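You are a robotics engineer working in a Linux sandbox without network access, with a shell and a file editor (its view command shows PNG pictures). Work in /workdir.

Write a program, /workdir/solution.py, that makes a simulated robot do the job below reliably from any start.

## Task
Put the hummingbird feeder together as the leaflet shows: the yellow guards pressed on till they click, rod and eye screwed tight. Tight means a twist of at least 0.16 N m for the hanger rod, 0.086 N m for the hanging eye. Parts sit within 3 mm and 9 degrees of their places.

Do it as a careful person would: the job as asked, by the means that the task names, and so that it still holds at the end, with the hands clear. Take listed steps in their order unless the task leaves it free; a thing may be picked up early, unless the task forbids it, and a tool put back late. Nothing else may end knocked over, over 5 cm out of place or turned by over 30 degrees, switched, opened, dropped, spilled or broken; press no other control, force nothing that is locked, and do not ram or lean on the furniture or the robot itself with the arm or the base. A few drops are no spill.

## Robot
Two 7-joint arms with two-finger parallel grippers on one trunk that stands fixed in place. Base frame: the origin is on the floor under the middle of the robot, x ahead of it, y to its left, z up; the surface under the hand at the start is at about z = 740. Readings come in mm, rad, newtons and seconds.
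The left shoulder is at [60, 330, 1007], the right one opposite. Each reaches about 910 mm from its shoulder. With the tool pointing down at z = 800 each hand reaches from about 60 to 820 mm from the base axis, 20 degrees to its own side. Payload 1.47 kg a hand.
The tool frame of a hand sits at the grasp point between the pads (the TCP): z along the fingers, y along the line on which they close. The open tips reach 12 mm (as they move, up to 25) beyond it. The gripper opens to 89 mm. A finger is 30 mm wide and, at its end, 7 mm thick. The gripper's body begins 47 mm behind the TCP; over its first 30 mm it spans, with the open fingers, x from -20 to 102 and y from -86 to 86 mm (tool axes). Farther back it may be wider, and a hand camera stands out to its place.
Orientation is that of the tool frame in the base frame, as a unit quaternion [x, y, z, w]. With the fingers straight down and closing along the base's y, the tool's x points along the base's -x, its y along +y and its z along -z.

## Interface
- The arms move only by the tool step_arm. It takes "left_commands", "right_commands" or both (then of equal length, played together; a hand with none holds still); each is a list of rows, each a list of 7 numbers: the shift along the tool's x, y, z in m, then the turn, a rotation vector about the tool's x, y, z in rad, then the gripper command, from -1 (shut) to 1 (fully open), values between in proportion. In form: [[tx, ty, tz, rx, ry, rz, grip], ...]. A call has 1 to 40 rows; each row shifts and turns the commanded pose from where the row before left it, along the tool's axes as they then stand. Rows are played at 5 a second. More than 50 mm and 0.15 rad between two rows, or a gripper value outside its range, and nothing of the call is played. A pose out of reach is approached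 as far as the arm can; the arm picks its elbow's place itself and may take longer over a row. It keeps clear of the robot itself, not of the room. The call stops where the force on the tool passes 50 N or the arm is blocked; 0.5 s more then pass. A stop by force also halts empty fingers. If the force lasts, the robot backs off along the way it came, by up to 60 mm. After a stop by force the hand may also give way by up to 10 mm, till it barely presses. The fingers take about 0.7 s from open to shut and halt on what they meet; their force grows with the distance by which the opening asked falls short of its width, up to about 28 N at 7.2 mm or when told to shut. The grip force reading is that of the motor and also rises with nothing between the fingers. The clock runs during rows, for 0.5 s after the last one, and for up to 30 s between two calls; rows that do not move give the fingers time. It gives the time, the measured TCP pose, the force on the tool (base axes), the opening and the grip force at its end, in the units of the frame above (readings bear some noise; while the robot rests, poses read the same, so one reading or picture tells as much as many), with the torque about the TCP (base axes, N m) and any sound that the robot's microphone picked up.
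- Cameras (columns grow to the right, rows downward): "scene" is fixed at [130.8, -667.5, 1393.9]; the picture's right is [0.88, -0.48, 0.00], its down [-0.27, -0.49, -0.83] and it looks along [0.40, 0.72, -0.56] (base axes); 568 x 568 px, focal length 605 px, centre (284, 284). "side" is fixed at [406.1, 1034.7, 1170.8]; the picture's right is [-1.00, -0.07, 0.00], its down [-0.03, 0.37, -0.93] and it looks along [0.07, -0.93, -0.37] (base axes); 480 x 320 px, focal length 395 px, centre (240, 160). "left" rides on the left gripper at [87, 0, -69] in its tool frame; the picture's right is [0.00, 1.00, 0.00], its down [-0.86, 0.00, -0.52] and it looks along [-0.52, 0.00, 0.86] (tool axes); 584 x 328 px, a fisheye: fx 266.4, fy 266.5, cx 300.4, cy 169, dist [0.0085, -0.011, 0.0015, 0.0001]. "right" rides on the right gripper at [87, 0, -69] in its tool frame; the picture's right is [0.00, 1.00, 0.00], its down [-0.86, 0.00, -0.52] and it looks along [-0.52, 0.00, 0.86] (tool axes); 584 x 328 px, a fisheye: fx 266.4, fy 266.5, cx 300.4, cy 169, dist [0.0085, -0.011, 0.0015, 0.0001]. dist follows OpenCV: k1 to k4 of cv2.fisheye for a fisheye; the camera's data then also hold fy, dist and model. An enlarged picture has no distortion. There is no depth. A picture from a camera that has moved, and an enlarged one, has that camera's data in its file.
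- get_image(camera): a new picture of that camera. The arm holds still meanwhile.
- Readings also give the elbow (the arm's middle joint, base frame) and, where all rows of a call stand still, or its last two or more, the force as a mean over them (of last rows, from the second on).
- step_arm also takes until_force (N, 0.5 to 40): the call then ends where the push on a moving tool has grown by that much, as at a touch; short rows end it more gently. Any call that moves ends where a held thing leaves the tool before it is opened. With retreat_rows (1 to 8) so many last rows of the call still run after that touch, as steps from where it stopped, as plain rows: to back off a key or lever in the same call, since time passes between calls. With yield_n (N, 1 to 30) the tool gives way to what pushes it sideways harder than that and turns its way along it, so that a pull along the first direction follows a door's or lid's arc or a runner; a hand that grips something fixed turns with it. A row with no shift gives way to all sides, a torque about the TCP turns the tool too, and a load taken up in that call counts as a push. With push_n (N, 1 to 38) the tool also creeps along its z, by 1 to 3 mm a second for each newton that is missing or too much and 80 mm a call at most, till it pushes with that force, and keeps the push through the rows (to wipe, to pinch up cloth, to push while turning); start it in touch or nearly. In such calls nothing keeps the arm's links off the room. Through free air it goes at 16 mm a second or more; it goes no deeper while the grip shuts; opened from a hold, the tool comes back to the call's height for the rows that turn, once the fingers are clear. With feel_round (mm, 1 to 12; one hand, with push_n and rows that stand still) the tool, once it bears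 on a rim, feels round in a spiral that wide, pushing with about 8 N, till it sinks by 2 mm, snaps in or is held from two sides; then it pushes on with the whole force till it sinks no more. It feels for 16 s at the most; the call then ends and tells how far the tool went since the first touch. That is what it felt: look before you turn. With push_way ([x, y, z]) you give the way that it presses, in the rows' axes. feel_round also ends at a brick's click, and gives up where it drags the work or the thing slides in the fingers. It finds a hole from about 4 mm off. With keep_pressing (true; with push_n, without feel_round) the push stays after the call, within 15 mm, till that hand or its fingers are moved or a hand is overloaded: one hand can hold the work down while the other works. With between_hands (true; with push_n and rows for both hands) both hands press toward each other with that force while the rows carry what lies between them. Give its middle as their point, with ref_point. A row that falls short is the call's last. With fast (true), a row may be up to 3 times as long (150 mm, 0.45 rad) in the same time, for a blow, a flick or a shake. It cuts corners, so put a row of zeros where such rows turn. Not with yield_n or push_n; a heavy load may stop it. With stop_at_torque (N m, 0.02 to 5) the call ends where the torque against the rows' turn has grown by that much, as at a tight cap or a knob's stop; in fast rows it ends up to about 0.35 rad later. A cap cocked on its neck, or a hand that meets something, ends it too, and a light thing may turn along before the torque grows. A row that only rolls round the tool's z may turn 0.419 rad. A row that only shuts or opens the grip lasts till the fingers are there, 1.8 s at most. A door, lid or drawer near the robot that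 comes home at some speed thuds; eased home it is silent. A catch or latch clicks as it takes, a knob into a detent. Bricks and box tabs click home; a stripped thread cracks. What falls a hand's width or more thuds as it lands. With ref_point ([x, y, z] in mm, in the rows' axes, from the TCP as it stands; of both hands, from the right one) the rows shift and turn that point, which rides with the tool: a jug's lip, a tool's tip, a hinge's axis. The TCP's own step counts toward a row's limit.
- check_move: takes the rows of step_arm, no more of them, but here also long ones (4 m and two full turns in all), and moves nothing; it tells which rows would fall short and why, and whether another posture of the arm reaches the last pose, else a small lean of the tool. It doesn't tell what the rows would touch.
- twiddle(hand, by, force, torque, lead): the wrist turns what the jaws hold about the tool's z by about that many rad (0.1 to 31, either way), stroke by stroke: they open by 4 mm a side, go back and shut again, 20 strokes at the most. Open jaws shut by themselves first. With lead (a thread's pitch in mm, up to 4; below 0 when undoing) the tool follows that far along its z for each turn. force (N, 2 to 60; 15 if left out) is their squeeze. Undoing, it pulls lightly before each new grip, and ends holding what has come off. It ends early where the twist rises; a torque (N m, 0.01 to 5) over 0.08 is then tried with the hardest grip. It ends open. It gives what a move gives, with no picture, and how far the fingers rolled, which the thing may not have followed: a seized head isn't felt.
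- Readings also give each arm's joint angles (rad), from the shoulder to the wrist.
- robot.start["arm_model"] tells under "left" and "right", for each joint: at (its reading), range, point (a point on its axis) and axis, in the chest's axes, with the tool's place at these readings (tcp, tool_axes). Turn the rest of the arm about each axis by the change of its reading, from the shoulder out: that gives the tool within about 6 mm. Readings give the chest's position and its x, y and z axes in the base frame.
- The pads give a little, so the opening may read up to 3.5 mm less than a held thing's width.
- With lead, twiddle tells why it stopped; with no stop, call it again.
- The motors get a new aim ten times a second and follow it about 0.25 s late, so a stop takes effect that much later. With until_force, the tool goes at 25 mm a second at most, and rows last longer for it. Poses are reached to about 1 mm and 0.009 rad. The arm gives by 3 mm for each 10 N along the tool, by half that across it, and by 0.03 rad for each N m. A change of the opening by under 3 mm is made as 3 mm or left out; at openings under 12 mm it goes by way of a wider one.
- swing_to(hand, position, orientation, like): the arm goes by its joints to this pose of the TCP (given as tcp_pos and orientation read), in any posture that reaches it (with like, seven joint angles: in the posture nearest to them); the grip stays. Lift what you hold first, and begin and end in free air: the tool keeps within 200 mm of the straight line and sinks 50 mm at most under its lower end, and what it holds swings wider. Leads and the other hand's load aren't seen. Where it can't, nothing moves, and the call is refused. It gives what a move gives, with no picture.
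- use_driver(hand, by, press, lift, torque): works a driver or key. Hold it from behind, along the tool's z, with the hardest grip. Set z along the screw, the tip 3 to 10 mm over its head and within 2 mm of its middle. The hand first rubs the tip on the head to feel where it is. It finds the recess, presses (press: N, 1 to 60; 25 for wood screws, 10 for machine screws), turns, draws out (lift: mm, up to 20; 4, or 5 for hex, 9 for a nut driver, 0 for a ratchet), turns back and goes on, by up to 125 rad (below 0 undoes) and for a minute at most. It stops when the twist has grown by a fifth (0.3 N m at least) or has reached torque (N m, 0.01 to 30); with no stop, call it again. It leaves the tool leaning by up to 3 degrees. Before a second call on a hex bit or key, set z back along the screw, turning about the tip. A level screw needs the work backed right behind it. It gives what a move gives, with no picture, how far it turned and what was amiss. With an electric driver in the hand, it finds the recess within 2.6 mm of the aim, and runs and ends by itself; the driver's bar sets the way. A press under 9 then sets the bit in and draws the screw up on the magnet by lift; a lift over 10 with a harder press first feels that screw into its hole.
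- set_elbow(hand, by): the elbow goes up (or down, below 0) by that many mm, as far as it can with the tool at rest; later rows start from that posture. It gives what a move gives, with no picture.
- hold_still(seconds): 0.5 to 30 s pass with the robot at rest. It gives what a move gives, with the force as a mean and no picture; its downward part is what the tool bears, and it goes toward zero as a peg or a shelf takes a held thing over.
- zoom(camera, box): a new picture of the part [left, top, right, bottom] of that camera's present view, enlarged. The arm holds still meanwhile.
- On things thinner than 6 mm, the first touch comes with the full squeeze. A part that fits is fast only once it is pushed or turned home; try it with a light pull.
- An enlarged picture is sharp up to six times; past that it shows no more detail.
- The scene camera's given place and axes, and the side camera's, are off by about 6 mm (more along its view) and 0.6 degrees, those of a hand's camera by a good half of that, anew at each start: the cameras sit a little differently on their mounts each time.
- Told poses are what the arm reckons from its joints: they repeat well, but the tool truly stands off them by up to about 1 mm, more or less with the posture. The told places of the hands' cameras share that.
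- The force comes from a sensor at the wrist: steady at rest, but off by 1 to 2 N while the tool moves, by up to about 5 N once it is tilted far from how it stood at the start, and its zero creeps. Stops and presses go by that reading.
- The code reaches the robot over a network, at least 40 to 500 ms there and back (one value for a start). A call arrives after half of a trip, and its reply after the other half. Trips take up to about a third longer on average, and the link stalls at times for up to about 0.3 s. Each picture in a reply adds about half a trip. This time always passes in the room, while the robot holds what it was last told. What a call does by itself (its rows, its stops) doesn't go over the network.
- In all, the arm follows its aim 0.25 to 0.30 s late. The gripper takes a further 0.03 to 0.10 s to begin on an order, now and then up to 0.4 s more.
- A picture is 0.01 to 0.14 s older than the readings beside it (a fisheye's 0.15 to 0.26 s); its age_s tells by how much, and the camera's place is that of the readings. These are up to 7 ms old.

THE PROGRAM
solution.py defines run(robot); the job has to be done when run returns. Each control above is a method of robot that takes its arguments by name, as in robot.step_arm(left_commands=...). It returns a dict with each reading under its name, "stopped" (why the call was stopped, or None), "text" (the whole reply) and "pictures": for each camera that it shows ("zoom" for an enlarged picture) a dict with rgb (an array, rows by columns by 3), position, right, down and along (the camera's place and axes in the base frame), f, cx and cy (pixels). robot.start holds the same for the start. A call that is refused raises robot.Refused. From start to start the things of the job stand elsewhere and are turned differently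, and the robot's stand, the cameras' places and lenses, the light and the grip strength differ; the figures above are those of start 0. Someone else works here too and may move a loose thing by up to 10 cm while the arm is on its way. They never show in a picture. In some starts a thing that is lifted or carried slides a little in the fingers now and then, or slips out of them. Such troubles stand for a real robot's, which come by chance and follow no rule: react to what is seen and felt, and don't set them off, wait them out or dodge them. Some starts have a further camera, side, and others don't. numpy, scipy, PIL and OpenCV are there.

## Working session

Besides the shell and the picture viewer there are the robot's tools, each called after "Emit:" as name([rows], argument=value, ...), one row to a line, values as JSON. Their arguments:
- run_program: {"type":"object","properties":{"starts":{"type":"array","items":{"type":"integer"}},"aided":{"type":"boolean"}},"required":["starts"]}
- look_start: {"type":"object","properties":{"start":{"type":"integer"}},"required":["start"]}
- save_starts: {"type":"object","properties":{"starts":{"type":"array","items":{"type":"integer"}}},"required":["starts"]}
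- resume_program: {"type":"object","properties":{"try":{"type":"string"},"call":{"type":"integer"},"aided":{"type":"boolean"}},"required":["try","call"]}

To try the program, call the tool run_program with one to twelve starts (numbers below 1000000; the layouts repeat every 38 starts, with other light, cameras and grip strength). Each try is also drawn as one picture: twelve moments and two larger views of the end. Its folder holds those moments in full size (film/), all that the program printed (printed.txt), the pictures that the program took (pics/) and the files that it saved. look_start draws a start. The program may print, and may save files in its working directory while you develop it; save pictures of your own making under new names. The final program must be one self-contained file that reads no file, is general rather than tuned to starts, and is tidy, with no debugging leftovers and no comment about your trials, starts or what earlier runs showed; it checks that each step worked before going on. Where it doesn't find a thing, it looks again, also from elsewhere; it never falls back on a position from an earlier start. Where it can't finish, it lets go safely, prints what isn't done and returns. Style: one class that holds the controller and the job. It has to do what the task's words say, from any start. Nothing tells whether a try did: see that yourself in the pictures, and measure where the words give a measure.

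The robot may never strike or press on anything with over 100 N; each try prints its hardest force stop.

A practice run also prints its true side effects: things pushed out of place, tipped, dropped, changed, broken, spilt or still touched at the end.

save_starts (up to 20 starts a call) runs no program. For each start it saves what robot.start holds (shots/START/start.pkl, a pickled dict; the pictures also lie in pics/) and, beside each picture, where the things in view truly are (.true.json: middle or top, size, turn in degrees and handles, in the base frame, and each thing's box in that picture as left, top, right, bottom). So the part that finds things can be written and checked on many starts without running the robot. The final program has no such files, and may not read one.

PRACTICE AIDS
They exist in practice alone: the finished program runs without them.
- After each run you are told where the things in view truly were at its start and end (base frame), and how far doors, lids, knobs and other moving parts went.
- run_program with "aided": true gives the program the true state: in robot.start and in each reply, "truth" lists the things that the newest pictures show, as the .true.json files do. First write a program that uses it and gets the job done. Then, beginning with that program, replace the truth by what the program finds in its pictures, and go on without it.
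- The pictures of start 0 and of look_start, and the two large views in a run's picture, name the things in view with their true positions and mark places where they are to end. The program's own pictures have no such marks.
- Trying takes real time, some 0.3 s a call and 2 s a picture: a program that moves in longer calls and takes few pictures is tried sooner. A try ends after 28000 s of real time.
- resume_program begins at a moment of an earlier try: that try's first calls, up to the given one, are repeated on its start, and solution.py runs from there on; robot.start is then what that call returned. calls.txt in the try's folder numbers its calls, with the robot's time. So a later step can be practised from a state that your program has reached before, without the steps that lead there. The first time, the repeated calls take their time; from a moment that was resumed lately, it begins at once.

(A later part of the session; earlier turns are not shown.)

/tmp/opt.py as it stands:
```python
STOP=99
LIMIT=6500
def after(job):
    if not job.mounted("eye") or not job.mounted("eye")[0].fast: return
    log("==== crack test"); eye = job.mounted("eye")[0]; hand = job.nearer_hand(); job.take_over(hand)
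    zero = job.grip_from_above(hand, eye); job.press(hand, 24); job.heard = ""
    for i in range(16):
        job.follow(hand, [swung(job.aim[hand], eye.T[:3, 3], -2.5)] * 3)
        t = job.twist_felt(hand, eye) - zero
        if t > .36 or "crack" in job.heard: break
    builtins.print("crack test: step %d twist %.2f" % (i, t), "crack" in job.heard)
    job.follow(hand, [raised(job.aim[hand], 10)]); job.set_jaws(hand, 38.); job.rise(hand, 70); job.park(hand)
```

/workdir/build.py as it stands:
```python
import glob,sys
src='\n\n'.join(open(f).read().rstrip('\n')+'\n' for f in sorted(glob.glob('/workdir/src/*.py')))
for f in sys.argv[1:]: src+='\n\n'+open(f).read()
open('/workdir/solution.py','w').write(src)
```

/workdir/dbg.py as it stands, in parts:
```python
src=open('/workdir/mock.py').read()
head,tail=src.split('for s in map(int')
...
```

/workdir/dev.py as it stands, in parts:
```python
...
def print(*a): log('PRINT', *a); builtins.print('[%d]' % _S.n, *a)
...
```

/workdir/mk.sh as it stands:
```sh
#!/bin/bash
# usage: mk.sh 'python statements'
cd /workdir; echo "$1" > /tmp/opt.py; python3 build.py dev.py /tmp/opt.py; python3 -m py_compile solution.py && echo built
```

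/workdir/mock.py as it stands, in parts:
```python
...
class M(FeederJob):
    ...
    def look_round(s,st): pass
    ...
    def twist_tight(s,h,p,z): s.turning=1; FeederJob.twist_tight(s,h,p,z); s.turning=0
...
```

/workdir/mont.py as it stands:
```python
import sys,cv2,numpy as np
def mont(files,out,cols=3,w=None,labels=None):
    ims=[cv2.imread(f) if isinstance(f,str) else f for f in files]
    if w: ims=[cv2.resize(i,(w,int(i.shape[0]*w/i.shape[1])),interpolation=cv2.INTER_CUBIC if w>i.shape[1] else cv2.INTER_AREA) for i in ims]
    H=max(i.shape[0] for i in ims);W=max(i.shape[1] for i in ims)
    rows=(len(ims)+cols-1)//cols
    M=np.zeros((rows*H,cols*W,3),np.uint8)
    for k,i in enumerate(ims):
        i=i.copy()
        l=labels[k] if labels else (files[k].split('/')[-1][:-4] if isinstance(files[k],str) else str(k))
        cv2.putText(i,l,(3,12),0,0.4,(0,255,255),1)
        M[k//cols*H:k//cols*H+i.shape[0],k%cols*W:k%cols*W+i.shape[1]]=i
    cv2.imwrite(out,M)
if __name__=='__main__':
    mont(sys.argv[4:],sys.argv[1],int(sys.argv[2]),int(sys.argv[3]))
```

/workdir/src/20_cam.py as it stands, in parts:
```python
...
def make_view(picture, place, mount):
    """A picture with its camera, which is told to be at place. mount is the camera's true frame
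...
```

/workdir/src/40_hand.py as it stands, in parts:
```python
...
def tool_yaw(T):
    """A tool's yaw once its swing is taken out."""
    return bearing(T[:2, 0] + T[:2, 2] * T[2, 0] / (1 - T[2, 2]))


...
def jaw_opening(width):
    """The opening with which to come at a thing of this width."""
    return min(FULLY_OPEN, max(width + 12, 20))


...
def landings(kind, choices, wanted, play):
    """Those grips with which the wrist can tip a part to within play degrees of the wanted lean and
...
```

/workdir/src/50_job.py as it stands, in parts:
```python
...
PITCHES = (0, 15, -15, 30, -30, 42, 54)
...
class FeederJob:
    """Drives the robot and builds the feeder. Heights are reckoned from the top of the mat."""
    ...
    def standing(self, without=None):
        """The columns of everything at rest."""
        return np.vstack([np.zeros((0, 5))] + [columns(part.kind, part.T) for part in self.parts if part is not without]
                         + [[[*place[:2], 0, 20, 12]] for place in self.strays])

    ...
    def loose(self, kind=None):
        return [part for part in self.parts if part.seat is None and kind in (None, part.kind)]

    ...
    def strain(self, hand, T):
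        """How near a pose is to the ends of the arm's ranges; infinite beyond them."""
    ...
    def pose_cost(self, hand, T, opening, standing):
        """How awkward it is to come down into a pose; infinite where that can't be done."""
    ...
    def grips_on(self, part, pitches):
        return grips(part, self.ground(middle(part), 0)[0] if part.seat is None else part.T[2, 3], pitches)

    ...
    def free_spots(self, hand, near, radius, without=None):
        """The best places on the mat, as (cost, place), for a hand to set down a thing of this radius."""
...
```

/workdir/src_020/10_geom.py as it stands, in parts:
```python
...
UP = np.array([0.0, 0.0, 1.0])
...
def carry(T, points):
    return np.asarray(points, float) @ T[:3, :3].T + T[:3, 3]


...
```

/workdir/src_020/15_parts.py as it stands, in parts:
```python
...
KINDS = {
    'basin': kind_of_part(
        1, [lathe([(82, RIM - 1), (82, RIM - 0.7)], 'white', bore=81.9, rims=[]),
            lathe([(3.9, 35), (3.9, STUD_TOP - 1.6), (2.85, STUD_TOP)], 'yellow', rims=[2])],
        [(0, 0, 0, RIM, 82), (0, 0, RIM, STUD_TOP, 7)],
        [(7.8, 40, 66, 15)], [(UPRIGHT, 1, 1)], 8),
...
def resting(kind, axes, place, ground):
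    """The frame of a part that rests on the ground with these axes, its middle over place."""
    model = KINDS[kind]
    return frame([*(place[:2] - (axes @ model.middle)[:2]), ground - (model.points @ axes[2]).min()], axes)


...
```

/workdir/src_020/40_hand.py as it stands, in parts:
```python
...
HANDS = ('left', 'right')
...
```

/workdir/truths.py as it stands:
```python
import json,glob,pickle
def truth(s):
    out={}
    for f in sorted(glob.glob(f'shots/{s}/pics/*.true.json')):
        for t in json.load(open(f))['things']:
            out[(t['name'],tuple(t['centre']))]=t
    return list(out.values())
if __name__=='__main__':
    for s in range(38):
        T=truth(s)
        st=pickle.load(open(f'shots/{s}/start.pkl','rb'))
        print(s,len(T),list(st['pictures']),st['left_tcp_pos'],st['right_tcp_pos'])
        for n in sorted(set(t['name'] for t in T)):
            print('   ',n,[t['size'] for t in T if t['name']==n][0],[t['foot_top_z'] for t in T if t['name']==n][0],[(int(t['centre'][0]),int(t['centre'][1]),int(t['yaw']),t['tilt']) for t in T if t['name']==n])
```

```bash
cd /workdir && cat dev.py mock.py lib.py sh.sh
```

```text
# ======== development harness (not part of the final program)
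import time, pickle, os, re, traceback, builtins
np.set_printoptions(precision=2, suppress=True, linewidth=220)
_LOG = open('log.txt', 'w'); _S = Record(n=0, depth=0, truth=None, job=None, fits=0, cpu=0)
def log(*a): builtins.print(' ' * _S.depth, *a, file=_LOG, flush=True)
def print(*a): log('PRINT', *a); builtins.print('[%d]' % _S.n, *a)
_NAMES = dict(basin='feeder basin', cover='feeder cover', flower='port flower', guard='bee guard', perch='feeder perch', rod='hanger rod', moat='ant moat')
class _Robot:
    def __init__(s, r): s._r = r; s.start = r.start; s.Refused = r.Refused
    def __getattr__(s, name):
        def call(**k):
            _S.n += 1
            if time.time() - _S.t0 > globals().get('LIMIT', 6500): log('REAL TIME ABORT'); builtins.print('abort'); raise KeyboardInterrupt
            try: L = getattr(s._r, name)(**k)
            except s.Refused as e: log(_S.n, 'REFUSED', name, e); raise
            if L.get('truth'): _S.truth = L['truth']
            if name == 'step_arm':
                h = 'left' if 'left_commands' in k else 'right'; rows = k.pop(h + '_commands'); J = _S.job
                extra = ' '.join(x for x in L['text'].split('\n') if not x.startswith(('left_', 'right_', 'chest', 'time', 'left joints', 'right joints')))
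                P = np.array(L[h + '_tcp_pos']) - UP * J.floor[h]
                log(_S.n, h[0].upper(), 't%.0f' % L['time_s'], 'n%d' % len(rows), k or '', P.round(1), 'e', (P - J.aim[h][:3, 3]).round(1), 'y%.0f' % tool_yaw(J.aim[h]), 'q%.0f/%.0f/%.0f' % tuple(np.degrees(np.take(L[h + '_joint angles'], [0, 2, 6]))), 'r%.0f' % (time.time() - _S.t0), 'F', np.round(L.get(h + '_mean force', L[h + '_contact_force']), 1), 'Mz', L[h + '_moment'][2], 'w', L[h + '_gripper_width'], re.sub(r'; the commanded.*', '', extra)[:260])
            if name == 'swing_to': log(_S.n, 'swing', k['hand'], L[k['hand'] + '_joint angles'], L['stopped'])
            return L
        return call
def _truth_near(P):
    T = [t for t in _S.truth or [] if apart(t['centre'], P) < 30]
    return ' | '.join('%s %s y%s t%s z%s' % (t['name'].split()[1], t['centre'][:2], t['yaw'], t['tilt'], np.array(t['foot_top_z']) - 746) for t in sorted(T, key=lambda t: apart(t['centre'], P))[:3])
def _draw(view, solids, T, name):
    im = view.rgb[:, :, ::-1].copy(); back = np.linalg.inv(T)
    p, t = visible_edges(solids, carry(back, view.T[:3, 3]), 1.5, placed(view.screens, back))
    for u in project(view, carry(T, p)):
        if np.all(np.abs(u) < 5000): cv2.circle(im, (int(u[0] * 16), int(u[1] * 16)), 16, (0, 255, 255), -1, cv2.LINE_AA, 4)
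    cv2.imwrite('f%04d_%s.jpg' % (_S.n, name), im, [1, 80])
_refine, _identify = refine, identify
def refine(view, solids, frames, span, spread, *a):
    T, share = _refine(view, solids, frames, span, spread, *a)
    if not _S.fits:
        T0 = frames[len(frames) // 2]; name = next((k for k in KINDS if KINDS[k].solids is solids), 'load' if a else 'feeder')
        log(_S.n, 'fit', name, T[:3, 3], 'd', T[:3, 3] - T0[:3, 3], 'yaw %.1f (%+.1f) lean %.1f share %.2f' % (bearing(T[:, 0]), wrap(bearing(T[:, 0]) - bearing(T0[:, 0])), lean(T), share), _truth_near(T[:3, 3] * [1, 1, 1])); _draw(view, solids, T, name)
    return T, share
def identify(view, masks, kinds, ray, ground, level):
    _S.fits = 1; kind, T, q = _identify(view, masks, kinds, ray, ground, level); _S.fits = 0
    if kind: log(_S.n, 'identify', kinds, level, '->', kind, T[:3, 3], 'yaw %.0f lean %.0f q %.2f' % (bearing(T[:, 0]), lean(T), q), _truth_near(T[:3, 3])); _draw(view, KINDS[kind].solids, T, 'id_' + kind)
    else: log(_S.n, 'identify', kinds, 'nothing', view.T[:3, 3] - ray * view.T[2, 3] / ray[2]); cv2.imwrite('f%04d_none.jpg' % _S.n, view.rgb[:, :, ::-1])
    return kind, T, q
def _short(a):
    if isinstance(a, Record):
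        if hasattr(a, 'grip'): T = a.part.T @ a.grip.hold; return 'plan(%s %s cost %.1f yaw %.0f pitch %.0f h%d -> %s yaw %.0f pitch %.0f)' % (a.hand, a.part.kind, a.cost, tool_yaw(T), np.degrees(np.arcsin(T[2, 0])), getattr(a.grip, 'handle', -1), a.end[:3, 3].round(), tool_yaw(a.end), np.degrees(np.arcsin(a.end[2, 0])))
        if hasattr(a, 'T'): return '%s@%s' % (a.kind, a.T[:3, 3].round())
    return a if isinstance(a, (str, int, float)) else '.'
def _trace(name):
    f = getattr(FeederJob, name)
    def g(self, *a, **k):
        log('>', name, *map(_short, a)); _S.depth += 1
        try: return f(self, *a, **k)
        finally: _S.depth -= 1
    setattr(FeederJob, name, g)
for _n in 'survey scan touch_mat calibrate pick set_down shift make_room put_on check_seat click screw_down tighten_rod tighten_eye twist_tight look_at_feeder inspect recover let_go'.split(): _trace(_n)
_twist = FeederJob.twist_felt
def _tw(self, hand, part):
    v = _twist(self, hand, part); log('      twist %.3f' % v); return v
FeederJob.twist_felt = _tw
_persist, _steps = FeederJob.persist, FeederJob.steps
def _checkpoint(self, step, *a):
    _S.step += 1
    log('==== step', _S.step, step.__name__, a, 'call', _S.n, 'cpu %.0f' % time.process_time(), 'real %.0f' % (time.time() - _S.t0))
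    pickle.dump((_S.n, {k: v for k, v in vars(self).items() if k not in ('robot', 'last')}), open('state%02d.pkl' % _S.step, 'wb'))
    if _S.step > globals().get('STOP', 99): raise KeyboardInterrupt
    _persist(self, step, *a)
    if step.__name__ == 'g': log('   mount', [(m[:3, 3], np.degrees(Rotation.from_matrix(m[:3, :3]).as_rotvec())) for m in self.mount.values() if m is not None], self.floor)
    if step.__name__ == 'look_round': log('   mat', self.mat.middle - self.mat.half, self.mat.middle + self.mat.half, bearing(self.mat.axes[:, 0]), 'missing', self.missing(), 'strays', self.strays)
FeederJob.persist = _checkpoint
def run(robot):
    _S.t0 = time.time(); _S.step = 0; r = _Robot(robot)
    try:
        if globals().get('RESUME'):
            job = _S.job = FeederJob.__new__(FeederJob); _S.n, state = pickle.load(open('/workdir/runs/%s/state%02d.pkl' % RESUME, 'rb'))
            vars(job).update(state); job.robot = r; job.last = robot.start if 'left_tcp_pos' in robot.start else robot.hold_still(seconds=.5)
            _S.step = RESUME[1] - 1; job.unwind = lambda hand: None; job.steps = lambda: list(_steps(job))[RESUME[1] - 1:]
        else: job = _S.job = FeederJob(r)
        if 'hook' in globals(): hook(job)
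        job.run()
        if 'after' in globals(): after(job)
    except KeyboardInterrupt: pass
    except Exception: log(traceback.format_exc()); builtins.print(traceback.format_exc()[-200:])
    log('==== end call', _S.n, 'cpu %.0f' % time.process_time(), 'real %.0f' % (time.time() - _S.t0))
# kinematic dry run of the planner on the true layouts
from lib import *
from truths import truth
import sys,time,traceback
np.set_printoptions(precision=1,suppress=True,linewidth=200)
N={'feeder basin':'basin','feeder cover':'cover','port flower':'flower','bee guard':'guard','feeder perch':'perch','hanger rod':'rod','ant moat':'moat'}
class R:
    class Refused(Exception): pass
def matrect(s):
    st=pickle.load(open(f'shots/{s}/start.pkl','rb')); P=[]
    for h,p in st['pictures'].items():
        if h=='side' or (s==32 and h=='right'): continue
        v=make_view(p,746,np.eye(4)); r,g,b=v.rgb.reshape(-1,3).T+4.; t=(g>1.15*r)&(b>1.05*r)&(g>40); c=np.median([r[t],g[t],b[t]],axis=1) if t.mean()>.05 else None
        if c is None: continue
        m=cv2.morphologyEx((colour_masks(v,c)['mat']&(sight(v,all_pixels(v))[...,2]<-.4)).astype(np.uint8),cv2.MORPH_OPEN,np.ones((5,5)))
        _,l,t,_=cv2.connectedComponentsWithStats(m); P.append(on_level(v,all_pixels(v)[l==1+t[1:,4].argmax()],0)[:,:2])
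    lo,hi=np.percentile(P[-1] if len(P)<2 else np.vstack(P),[.3,99.7],axis=0); return lo,hi
class M(FeederJob):
    def follow(s,h,poses,**k):
        for T in poses:
            d=np.linalg.inv(s.aim[h])@T; r=Rotation.from_matrix(d[:3,:3]).as_rotvec()
            assert np.linalg.norm(d[:3,3])<=50 and np.linalg.norm(r)<=(.15 if np.hypot(*r[:2])>1e-4 else .419),(d,r)
            s.aim[h]=T
            w=T[:3,3]-247*T[:3,2]-s.shoulder[h]; a=w@T[:3,2]; s.maxs=max(s.maxs,np.hypot(a,np.linalg.norm(w-a*T[:3,2])-76))
            if s.mat is not None: s.minl=min(s.minl,s.leaflet_gap(s.bulk(h,T)))
        s.t+=len(poses)*.2+.7; s.n+=1; L=s.last=dict(s.last); L[h+'_tcp_pos']=T[:3,3]+[0,0,746]; L[h+'_orientation']=Rotation.from_matrix(T[:3,:3]).as_quat()
        if s.opening[h]: L[h+'_gripper_width']=s.opening[h]
        if s.turning: L[h+'_moment']=np.array(L[h+'_moment'])+[0,0,.02] if not s.opening[h] else np.zeros(3)
        if 'stop_at_torque' in k: s.k+=1; return s.k%10 in (0,9)
        return False
    def close_on(s,h,p,w): s.set_jaws(h,0.); s.last[h+'_gripper_width']=w
    def press(s,h,f,until=None): s.heard='snap'; s.last[h+'_gripper_width']=0; s.t+=8
    def look_round(s,st): pass
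    def cramp(s,h): return 0
    def grip_from_above(s,h,p): s.thr=THREADS[p.kind].width; z=FeederJob.grip_from_above(s,h,p); s.thr=0; return z
    def width(s,h): return getattr(s,'thr',0) if getattr(s,'thr',0) and not s.opening[h] else FeederJob.width(s,h)
    def touch_mat(s,h): pass
    def calibrate(s,h): pass
    def scan(s,h): pass
    def zoom(s,h,p,r):
        c=s.pose(h)@s.lens[h]; u=project(s.wide[h],p,c)
        if not in_picture(s.wide[h],u,10): s.note.append('OUT OF VIEW %s'%u)
        s.pics+=1; return None
    def locate(s,v,p,span): return p.T
    def locate_feeder(s,h,p,r,*a,**k): s.zoom(h,p,r)
    def locate_load(s,h,lifted): s.pics+=1
    def twist_tight(s,h,p,z): s.turning=1; FeederJob.twist_tight(s,h,p,z); s.turning=0
    def plan_tightening(s,rod):
        F=s.feeder; cs=[]
        for a in range(0,90,10):
            s.set_feeder(swung(F,F[:3,3],a))
            try: cs.append(FeederJob.plan_tightening(s,rod).cost)
            except Setback: cs.append(99)
        s.set_feeder(F); s.note.append('tight%.0f'%max(cs)); return FeederJob.plan_tightening(s,rod)
    def release(s,h,w):
        if s.held[h]: s.rel=s.carried(h)
        FeederJob.release(s,h,w)
    def examine(s,h,kinds,place):
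        s.zoom(h,place,1); T=s.rel
        if lean(T)<40: T=frame([*T[:2,3],0],turn('z',bearing(T[:,0])))
        p=Record(kind=kinds[0],T=T,seat=None,level=True); s.parts.append(p); return p
    def set_down(s,p):
        T=p.part.T@p.grip.hold; s.note.append('%s(%.0f>%.0f c%.0f)'%(p.part.kind,np.degrees(np.arcsin(T[2,0])),np.degrees(np.arcsin(p.end[2,0])),p.cost)); return FeederJob.set_down(s,p)
    def recover(s): s.note.append('RECOVER'); s.let_go()
for s in map(int,sys.argv[1:]) if sys.argv[1:] else range(38):
    r=R(); r.start=pickle.load(open(f'shots/{s}/start.pkl','rb')); j=M(r); j.t=j.n=j.k=j.pics=j.turning=j.maxs=0; j.minl=99; j.note=[]; t0=time.time()
    lo,hi=matrect(s); hi[0]=min(hi[0],lo[0]+440); j.mat=Record(middle=(lo+hi)/2,half=(hi-lo)/2,axes=np.eye(2))
    for t in truth(s):
        k=N[t['name']]; A=turn('z',t['yaw']+(30 if k=='flower' else 0))@(LYING if t['tilt']>60 else turn('x',t['tilt']))
        j.parts.append(Record(kind=k,T=resting(k,A,np.array(t['centre']),-6 if t['tilt'] else 0),seat=None,level=not t['tilt'] or t['tilt']>60))
    rng=np.random.default_rng(s)
    while 1:
        p=np.array([*rng.uniform(lo+30,hi-30),0]); T=resting('eye',turn('z',rng.uniform(0,360))@LYING,p,0)
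        if gaps(columns('eye',T),j.standing())[0].min()>20 and p[1]<200: break
    j.parts.append(Record(kind='eye',T=T,seat=None,level=True))
    out=[]; print=lambda x:out.append(x)
    try: j.run()
    except Exception: out.append(traceback.format_exc()[-700:])
    del print
    print(s,'mat',lo.round(),hi.round(),'site',j.site[:2].round() if j.site is not None else None,'t%.0f n%d p%d cpu%.0f reach%.0f leaf%.0f'%(j.t,j.n,j.pics,time.time()-t0,j.maxs,j.minl),' '.join(j.note),[o for o in out if 'put together' not in o][:3] or '',flush=True)
import glob,pickle
for f in sorted(glob.glob('/workdir/src/*.py')): exec(compile(open(f).read(),f,'exec'))
def draw(view,solids,T,gap=.8,col=(0,255,255),im=None,scale=1):
    if im is None: im=cv2.resize(view.rgb[:,:,::-1].copy(),None,fx=scale,fy=scale,interpolation=cv2.INTER_CUBIC)
    back=np.linalg.inv(T)
    p,t=visible_edges(solids,carry(back,view.T[:3,3]),gap,placed(view.screens,back))
    for u in project(view,carry(T,p)):
        u=(u+.5)*scale-.5
        if np.all(np.abs(u)<5000): cv2.circle(im,(int(round(u[0]*16)),int(round(u[1]*16))),14,col,-1,cv2.LINE_AA,4)
    return im
from mont import mont
import json,os,re
def run_views(run):
    """call number -> loader of the view (with final mounts), for a run folder"""
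    d='/workdir/runs/'+run; st=pickle.load(open(sorted(glob.glob(d+'/state*.pkl'))[-1],'rb'))[1]
    calls=[int(l.split()[0]) for l in open(d+'/calls.txt') if l.split()[-1] in('zoom','get_image')]
    files=sorted((f for f in glob.glob(d+'/pics/*.json') if not os.path.basename(f).startswith('000') and '.true' not in f),key=lambda f:int(os.path.basename(f).split('_')[0]))
    hands={};h=None
    for l in open(d+'/log.txt'):
        m=re.match(r' *(\d+) ([LR]) t',l)
        if m: hands[int(m[1])]='left' if m[2]=='L' else 'right'
    files=dict(zip(calls[::-1],files[::-1]))
    def get(n,hand=None):
        f=files[n]; p=json.load(open(f)); p['rgb']=cv2.imread(f[:-4]+'png')[:,:,::-1].copy(); p['position']=np.array(p['position'])
        hand=hand or hands[max(k for k in hands if k<n)]
        return make_view(p,st['floor'][hand],st['mount'][hand])
    return get
show () 
{ 
    awk -v a=$2 -v b=$3 '{n=$1+0; if(n>0)c=n; if(c>=a&&c<=b)print}' runs/020_start$1/log.txt | cut -c1-${4:-200}
}
fmt () 
{ 
    sed 's/^ *//; s/ q[-0-9/]* r[0-9]*//; s/ t[0-9]* n/ n/' | awk '/^twist [-0-9]/{printf "   tw %s", $2; next}{printf "\n%s", $0}' | cut -c1-130
}
```

```bash
cd /workdir && python3 - <<'E'
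import re
s=open('mock.py').read()
s=s.replace("v=make_view(p,746,np.eye(4))","v=make_view(p,np.array(p['position'])-UP*746,np.eye(4))")
s=s.replace("def look_round(s,st): pass","def look_round(s): pass")
s=s.replace("def twist_tight(s,h,p,z): s.turning=1; FeederJob.twist_tight(s,h,p,z); s.turning=0","def twist_tight(s,h,p): s.turning=1; r=FeederJob.twist_tight(s,h,p); s.turning=0; return r")
open('mock.py','w').write(s)
s=open('lib.py').read()
s=s.replace("make_view(p,st['floor'][hand],st['mount'][hand])","make_view(p,p['position']-UP*st['floor'][hand],st['mount'][hand])")
open('lib.py','w').write(s)
s=open('sh.sh').read()
s=s.replace("runs/020_start$1","runs/${R:-021}_start$1")
open('sh.sh','w').write(s)
E
nproc; (python3 mock.py 0 1 2 & python3 mock.py 20 26 28 & python3 mock.py 29 35 37 & python3 mock.py 34 32 23; wait) 2>&1 | cut -c1-400
```

```text
2
Setback: the rod did not get tight.
Setback: the rod did not get tight.
Setback: the rod did not get tight.
Setback: the rod did not get tight.
Setback: the rod did not get tight.
Setback: the rod did not get tight.
Setback: the rod did not get tight.
Setback: the rod did not get tight.
Not done: the rod, the moat, the eye, the last check.
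20 mat [ 347. -513.] [781. 368.] site [550. -11.] t2270 n1234 p171 cpu41 reach635 leaf20 flower(0>-12 c8) tight11 RECOVER tight11 RECOVER tight12 RECOVER tight12 RECOVER tight12 RECOVER tight12 RECOVER tight12 RECOVER tight12 
Setback: the rod did not get tight.
Setback: the rod did not get tight.
Setback: the rod did not get tight.
Setback: the rod did not get tight.
Setback: the rod did not get tight.
Setback: the rod did not get tight.
Setback: the rod did not get tight.
Setback: the rod did not get tight.
Not done: the rod, the moat, the eye, the last check.
34 mat [ 392. -533.] [813. 334.] site [472. -73.] t2316 n1261 p177 cpu48 reach633 leaf2 basin(0>0 c2) flower(-15>-15 c12) perch(30>30 c13) perch(-0>-0 c6) tight12 RECOVER tight13 RECOVER tight13 RECOVER tight13 RECOVER tight13 RECOVER tight13 RECOVER tight13 RECOVER tight13 
Setback: the rod did not get tight.
Setback: the rod did not get tight.
Setback: the rod did not get tight.
Setback: the rod did not get tight.
Setback: the rod did not get tight.
Setback: the rod did not get tight.
Setback: the rod did not get tight.
Setback: the rod did not get tight.
Not done: the rod, the moat, the eye, the last check.
29 mat [ 309. -454.] [735. 425.] site [509.  46.] t2316 n1254 p173 cpu49 reach595 leaf16 basin(0>0 c2) flower(0>12 c8) tight12 RECOVER tight12 RECOVER tight12 RECOVER tight12 RECOVER tight12 RECOVER tight12 RECOVER tight12 RECOVER tight13 
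Setback: the rod did not get tight.
Setback: the rod did not get tight.
Setback: the rod did not get tight.
Setback: the rod did not get tight.
Setback: the rod did not get tight.
Setback: the rod did not get tight.
Setback: the rod did not get tight.
Setback: the rod did not get tight.
Not done: the rod, the moat, the eye, the last check.
0 mat [ 402. -371.] [828. 512.] site [552.  -1.] t2343 n1279 p179 cpu60 reach625 leaf9 flower(0>0 c5) basin(0>0 c2) flower(15>15 c10) guard(15>15 c8) guard(15>15 c8) tight11 RECOVER tight11 RECOVER tight12 RECOVER tight12 RECOVER tight11 RECOVER tight12 RECOVER tight11 RECOVER tight12 
Setback: the rod did not get tight.
Setback: the rod did not get tight.
Setback: the rod did not get tight.
Setback: the rod did not get tight.
Setback: the rod did not get tight.
Setback: the rod did not get tight.
Setback: the rod did not get tight.
Setback: the rod did not get tight.
Not done: the rod, the moat, the eye, the last check.
35 mat [ 348. -457.] [760. 409.] site [533. -10.] t2339 n1276 p177 cpu44 reach621 leaf-4 flower(54>54 c19) flower(54>54 c18) perch(-15>-15 c8) perch(-0>-0 c6) tight11 RECOVER tight11 RECOVER tight12 RECOVER tight12 RECOVER tight12 RECOVER tight12 RECOVER tight12 RECOVER tight12 
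Setback: the rod did not get tight.
Setback: the rod did not get tight.
Setback: the rod did not get tight.
Setback: the rod did not get tight.
Setback: the rod did not get tight.
Setback: the rod did not get tight.
Setback: the rod did not get tight.
Setback: the rod did not get tight.
Not done: the rod, the moat, the eye, the last check.
26 mat [ 395. -495.] [821. 372.] site [545.  -5.] t2373 n1290 p181 cpu59 reach634 leaf6 perch(0>0 c7) basin(0>0 c2) flower(15>15 c10) guard(30>30 c12) guard(15>15 c8) perch(15>0 c9) tight11 RECOVER tight12 RECOVER tight12 RECOVER tight12 RECOVER tight12 RECOVER tight12 RECOVER tight12 RECOVER tight12 
Setback: the rod did not get tight.
Setback: the rod did not get tight.
Setback: the rod did not get tight.
Setback: the rod did not get tight.
Setback: the rod did not get tight.
Setback: the rod did not get tight.
Setback: the rod did not get tight.
Setback: the rod did not get tight.
Not done: the rod, the moat, the eye, the last check.
32 mat [ 447. -405.] [879. 472.] site [557.   5.] t2325 n1269 p177 cpu53 reach623 leaf10 flower(0>0 c6) guard(0>0 c5) basin(15>15 c4) flower(30>30 c14) tight11 RECOVER tight11 RECOVER tight12 RECOVER tight12 RECOVER tight12 RECOVER tight12 RECOVER tight12 RECOVER tight12 
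Setback: the rod did not get tight.
Setback: the rod did not get tight.
Setback: the rod did not get tight.
Setback: the rod did not get tight.
Setback: the rod did not get tight.
Setback: the rod did not get tight.
Setback: the rod did not get tight.
Setback: the rod did not get tight.
Not done: the rod, the moat, the eye, the last check.
1 mat [ 396. -406.] [833. 467.] site [476. 104.] t2350 n1276 p181 cpu66 reach603 leaf18 moat(0>0 c6) basin(0>0 c2) flower(30>30 c13) guard(-15>-15 c8) guard(54>-15 c15) perch(0>0 c4) tight13 RECOVER tight13 RECOVER tight13 RECOVER tight13 RECOVER tight14 RECOVER tight14 RECOVER tight14 RECOVER tight14 
Setback: the rod did not get tight.
Setback: the rod did not get tight.
Setback: the rod did not get tight.
Setback: the rod did not get tight.
Setback: the rod did not get tight.
Setback: the rod did not get tight.
Setback: the rod did not get tight.
Setback: the rod did not get tight.
Not done: the rod, the moat, the eye, the last check.
37 mat [ 397. -355.] [825. 517.] site [537.  15.] t2333 n1276 p179 cpu59 reach631 leaf7 flower(0>0 c6) basin(0>0 c2) flower(15>15 c11) guard(15>15 c9) perch(-0>-0 c6) tight11 RECOVER tight11 RECOVER tight11 RECOVER tight12 RECOVER tight12 RECOVER tight12 RECOVER tight12 RECOVER tight12 
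Setback: the rod did not get tight.
Setback: the rod did not get tight.
Setback: the rod did not get tight.
Setback: the rod did not get tight.
Setback: the rod did not get tight.
Setback: the rod did not get tight.
Setback: the rod did not get tight.
Setback: the rod did not get tight.
Not done: the rod, the moat, the eye, the last check.
28 mat [ 399. -506.] [825. 363.] site [489. -86.] t2309 n1249 p175 cpu55 reach633 leaf4 basin(0>0 c2) guard(-15>-15 c10) perch(0>0 c4) tight13 RECOVER tight13 RECOVER tight13 RECOVER tight14 RECOVER tight13 RECOVER tight13 RECOVER tight13 RECOVER tight13 
Setback: the rod did not get tight.
Setback: the rod did not get tight.
Setback: the rod did not get tight.
Setback: the rod did not get tight.
Setback: the rod did not get tight.
Setback: the rod did not get tight.
Setback: the rod did not get tight.
Setback: the rod did not get tight.
Not done: the rod, the moat, the eye, the last check.
23 mat [ 450. -422.] [871. 462.] site [530. -42.] t2396 n1300 p185 cpu62 reach647 leaf4 perch(0>0 c5) guard(0>0 c6) guard(0>0 c5) basin(15>15 c5) flower(-0>9 c10) flower(30>30 c15) flower(42>42 c17) perch(0>0 c6) tight11 RECOVER tight12 RECOVER tight12 RECOVER tight12 RECOVER tight12 RECOVER tight12 RECOVER tight12 RECOVER tight13 
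Setback: the rod did not get tight.
Setback: the rod did not get tight.
Setback: the rod did not get tight.
Setback: the rod did not get tight.
Setback: the rod did not get tight.
Setback: the rod did not get tight.
Setback: the rod did not get tight.
Setback: the rod did not get tight.
Not done: the rod, the moat, the eye, the last check.
2 mat [ 440. -480.] [880. 390.] site [520.   0.] t2366 n1285 p179 cpu43 reach615 leaf27 flower(0>0 c7) perch(0>0 c7) basin(15>15 c5) flower(15>15 c10) guard(30>30 c12) tight11 RECOVER tight12 RECOVER tight12 RECOVER tight12 RECOVER tight13 RECOVER tight12 RECOVER tight12 RECOVER tight12 
```

```bash
cd /workdir && sed -i 's/+\[0,0,.02\] if not/+[0,0,.04] if not/' mock.py && (python3 mock.py 0 20 & python3 mock.py 34 35; wait) 2>&1 | cut -c1-300; ./mk.sh 'STOP=1'
```

```text
The feeder is put together.
34 mat [ 392. -533.] [813. 334.] site [472. -73.] t864 n444 p130 cpu12 reach633 leaf2 basin(0>0 c2) flower(-15>-15 c12) perch(30>30 c13) perch(-0>-0 c6) tight12 eye(-15>57 c18) 
The feeder is put together.
0 mat [ 402. -371.] [828. 512.] site [552.  -1.] t886 n456 p132 cpu17 reach662 leaf9 flower(0>0 c5) basin(0>0 c2) flower(15>15 c10) guard(15>15 c8) guard(15>15 c8) tight11 eye(-15>57 c20) 
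Setback: the eye cannot be reached.
Setback: the eye cannot be reached.
Setback: the eye cannot be reached.
Setback: the eye cannot be reached.
Setback: the eye cannot be reached.
Setback: the eye cannot be reached.
Setback: the eye cannot be reached.
Setback: the eye cannot be reached.
Not done: the eye, the last check.
35 mat [ 348. -457.] [760. 409.] site [533. -10.] t685 n350 p108 cpu9 reach621 leaf-4 flower(54>54 c19) flower(54>54 c18) perch(-15>-15 c8) perch(-0>-0 c6) tight11 eye(15>15 c8) RECOVER RECOVER RECOVER RECOVER RECOVER RECOVER RECOVER 
The feeder is put together.
20 mat [ 347. -513.] [781. 368.] site [550. -11.] t820 n418 p124 cpu7 reach628 leaf20 flower(0>-12 c8) tight11 eye(-30>42 c16) 
built
```

```bash
cd /workdir && cat > /tmp/m35.py <<'E'
src=open('/workdir/mock.py').read()
src=src.replace("    del print\n","    del print\n    globals()['J']=j\n")
exec(src)
j=J
e=j.loose('eye')[0]
print(e.T, [ (p.kind,p.T[:3,3]) for p in j.loose()])
ch=j.grips_on(e,PITCHES); print(len(ch))
L=list(landings('eye',ch,0,19)); print(len(L))
for g in L[:10]:
    T=e.T@g.hold
    print(g.cost, tool_yaw(T), np.degrees(np.arcsin(T[2,0])), np.degrees(np.arcsin(g.landing[2,0])), [ (j.strain(h,T), j.pose_cost(h,T,jaw_opening(g.width),j.standing(e))) for h in HANDS])
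for h in HANDS: print(h, j.free_spots(h,j.site,20,e))
E
python3 /tmp/m35.py 35 2>&1 | tail -22 | cut -c1-600
```

```text
Setback: the eye cannot be reached.
Setback: the eye cannot be reached.
Setback: the eye cannot be reached.
Setback: the eye cannot be reached.
Setback: the eye cannot be reached.
Setback: the eye cannot be reached.
Setback: the eye cannot be reached.
Setback: the eye cannot be reached.
Not done: the eye, the last check.
35 mat [ 348. -457.] [760. 409.] site [533. -10.] t685 n350 p108 cpu8 reach621 leaf-4 flower(54>54 c19) flower(54>54 c18) perch(-15>-15 c8) perch(-0>-0 c6) tight11 eye(15>15 c8) RECOVER RECOVER RECOVER RECOVER RECOVER RECOVER RECOVER 
[[  -0.2    0.     1.   597.9]
 [   1.     0.     0.2 -192.4]
 [  -0.     1.    -0.    -1.4]
 [   0.     0.     0.     1. ]] [('eye', array([ 597.9, -192.4,   -1.4]))]
0
0
left [(np.float64(2.991672348006702), array([468.2, 202.8,   0. ])), (np.float64(3.4943667903432734), array([438.2, 172.8,   0. ])), (np.float64(3.779392999088307), array([618.2, 172.8,   0. ])), (np.float64(3.9680023044933765), array([498.2, 202.8,   0. ])), (np.float64(4.1112391864070466), array([588.2, 202.8,   0. ])), (np.float64(4.667834969602918), array([528.2, 202.8,   0. ])), (np.float64(5.153415866648247), array([558.2, 202.8,   0. ])), (np.float64(5.2939266409484755), array([468.2, 172.8,   0. ]))]
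right [(np.float64(2.425148591384091), array([ 468.2, -217.2,    0. ])), (np.float64(3.0964562597319025), array([ 618.2, -187.2,    0. ])), (np.float64(3.4031990914365435), array([ 438.2, -187.2,    0. ])), (np.float64(3.873493071202714), array([ 528.2, -217.2,    0. ])), (np.float64(3.9246683586936753), array([ 618.2, -217.2,    0. ])), (np.float64(4.4166078839435325), array([ 558.2, -217.2,    0. ])), (np.float64(4.57951910938985), array([ 588.2, -217.2,    0. ])), (np.float64(4.639547557393933), array([ 498.2, -217.2,    0. ]))]
```

```bash
cd /workdir && python3 - <<'E'
s=open('mock.py').read()
s=s.replace("        p=Record(kind=kinds[0],T=T,seat=None,level=True); s.parts","        else: T=resting(kinds[0],T[:3,:3],carry(T,KINDS[kinds[0]].middle),0)\n        p=Record(kind=kinds[0],T=T,seat=None,level=True); s.parts")
open('mock.py','w').write(s)
E
python3 mock.py 35 | cut -c1-300
```

```text
The feeder is put together.
35 mat [ 348. -457.] [760. 409.] site [533. -10.] t890 n457 p132 cpu9 reach621 leaf-4 flower(54>54 c19) flower(54>54 c18) perch(-15>-15 c8) perch(-0>-0 c6) tight11 eye(15>15 c8) eye(-15>57 c17) 
```

Emit:
run_program(starts=[26], aided=true)

```text
start 26: the program ran to its end; ended at 41 s after 35 calls; force stops 0; side effects: none; picture: runs/021_start26/film.png
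truly, at the start (base frame, mm): feeder basin middle [652.0, -61.0, 780.0], turned -91.0 degrees; feeder cover middle [689.0, 271.0, 758.0], turned -12.0 degrees; port flower middle [452.0, -319.0, 751.0], turned 17.0 degrees; feeder perch middle [498.0, 254.0, 753.0], turned 44.0 degrees; port flower middle [421.0, -167.0, 751.0], turned -146.0 degrees; feeder perch middle [462.0, 118.0, 753.0], turned 122.0 degrees; port flower middle [637.0, -459.0, 751.0], turned -76.0 degrees; feeder perch middle [467.0, 384.0, 753.0], turned -92.0 degrees; port flower middle [778.0, -434.0, 751.0], turned -111.0 degrees; feeder perch middle [524.0, 4.0, 753.0], turned -76.0 degrees; ant moat middle [795.0, -315.0, 758.0], turned -100.0 degrees; bee guard middle [768.0, -205.0, 753.0], turned -144.0 degrees; bee guard middle [797.0, -104.0, 753.0], turned 63.0 degrees; bee guard middle [756.0, -484.0, 753.0], turned 176.0 degrees; bee guard middle [575.0, -226.0, 753.0], turned 142.0 degrees; hanger rod middle [524.0, -349.0, 810.0], turned -1.0 degrees
truly, at the end (base frame, mm): feeder basin middle [652.0, -61.0, 780.0], turned -91.0 degrees; feeder cover middle [689.0, 271.0, 758.0], turned -12.0 degrees; port flower middle [452.0, -319.0, 751.0], turned 17.0 degrees; feeder perch middle [498.0, 254.0, 753.0], turned 44.0 degrees; port flower middle [421.0, -167.0, 751.0], turned -146.0 degrees; feeder perch middle [462.0, 118.0, 753.0], turned 122.0 degrees; port flower middle [637.0, -459.0, 751.0], turned -76.0 degrees; feeder perch middle [467.0, 384.0, 753.0], turned -92.0 degrees; port flower middle [778.0, -434.0, 751.0], turned -111.0 degrees; feeder perch middle [524.0, 4.0, 753.0], turned -76.0 degrees; ant moat middle [795.0, -315.0, 758.0], turned -100.0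 degrees; bee guard middle [768.0, -205.0, 753.0], turned -144.0 degrees; bee guard middle [797.0, -104.0, 753.0], turned 63.0 degrees; bee guard middle [756.0, -484.0, 753.0], turned 176.0 degrees; bee guard middle [575.0, -226.0, 753.0], turned 142.0 degrees; hanger rod middle [524.0, -349.0, 810.0], turned -1.0 degrees
```

```bash
cd /workdir && cat runs/021_start26/log.txt | cut -c1-220 | grep -v '^ *[0-9]* [LR] t'; ./mk.sh 'STOP=99;LIMIT=7500'; rm -rf src_022; cp -r src src_022
```

```text
 ==== step 1 look_round () call 2 cpu 0 real 4
 > survey
  > scan right
   11 identify ['moat', 'rod'] True -> moat [ 794.11 -318.      0.  ] yaw -0 lean 0 q 0.97 moat [795.0, -315.0] y-100.0 t0 z[ 0. 24.]
   12 identify ['moat', 'rod'] True -> moat [643.64 179.35  25.  ] yaw 74 lean 91 q 0.04 
   13 identify ['moat', 'rod'] True -> rod [ 523.96 -352.28   -0.  ] yaw 0 lean 0 q 0.62 rod [524.0, -349.0] y-1.0 t0 z[  0. 129.]
   14 identify ['flower'] True -> flower [ 777.   -436.58   -0.  ] yaw 39 lean 0 q 0.67 flower [778.0, -434.0] y-111.0 t0 z[ 0. 10.]
   15 identify ['basin'] True -> basin [652.04 -64.65  -0.  ] yaw 0 lean 0 q 0.91 basin [652.0, -61.0] y-91.0 t0 z[ 0. 68.]
   16 identify ['flower'] True -> flower [ 637.37 -460.96   -0.  ] yaw 14 lean 0 q 0.64 flower [637.0, -459.0] y-76.0 t0 z[ 0. 10.]
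   17 identify ['flower'] True -> flower [ 452.27 -321.03   -0.  ] yaw 47 lean 0 q 0.77 flower [452.0, -319.0] y17.0 t0 z[ 0. 10.]
   18 identify ['flower'] True -> flower [ 422.12 -169.67   -0.  ] yaw 4 lean 0 q 0.78 flower [421.0, -167.0] y-146.0 t0 z[ 0. 10.]
   19 identify ['perch', 'eye'] True -> eye [ 553.04 -185.28   10.6 ] yaw 104 lean 90 q 0.83 
   20 identify ['perch', 'eye'] True -> perch [521.71  13.33   0.  ] yaw -76 lean 0 q 0.71 perch [524.0, 4.0] y-76.0 t0 z[ 0. 15.]
   21 identify ['perch', 'eye'] True -> perch [470.87 103.87  -0.  ] yaw 122 lean 0 q 0.56 perch [462.0, 118.0] y122.0 t0 z[ 0. 15.]
   22 identify ['guard'] True -> guard [ 767.79 -208.11    0.11] yaw 0 lean 0 q 0.93 guard [768.0, -205.0] y-144.0 t0 z[ 0. 14.]
   23 identify ['guard'] True -> guard [ 755.21 -485.97    0.11] yaw 0 lean 0 q 0.83 guard [756.0, -484.0] y176.0 t0 z[ 0. 14.]
   24 identify ['guard'] True -> guard [ 575.47 -228.67    0.11] yaw -0 lean 0 q 0.84 guard [575.0, -226.0] y142.0 t0 z[ 0. 14.]
  > scan left
   28 identify ['cover'] True -> cover [687.29 269.16  -0.  ] yaw 76 lean 0 q 0.68 cover [689.0, 271.0] y-12.0 t0 z[ 0. 23.]
   29 identify ['perch', 'eye'] True -> perch [485.14 245.34  -0.  ] yaw 43 lean 0 q 0.72 perch [498.0, 254.0] y44.0 t0 z[ 0. 15.]
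   30 identify ['guard'] True -> guard [ 791.76 -108.42    0.11] yaw 0 lean 0 q 0.71 guard [797.0, -104.0] y63.0 t0 z[ 0. 14.]
  > scan left
   34 identify ['perch', 'eye'] False -> perch [652.01 347.27   4.47] yaw 88 lean 19 q 0.00 
   35 identify ['perch', 'eye'] False -> perch [467.49 392.62  -3.47] yaw -93 lean 19 q 0.61 perch [467.0, 384.0] y-92.0 t16 z[-6. 20.]
    mat [ 394.87 -499.06] [822.36 377.23] -0.6482467651367188 missing [] strays [array([666.09, 371.33,   6.  ])]
 ==== step 2 g ('left',) call 35 cpu 19 real 77
 ==== end call 35 cpu 19 real 77
built
```

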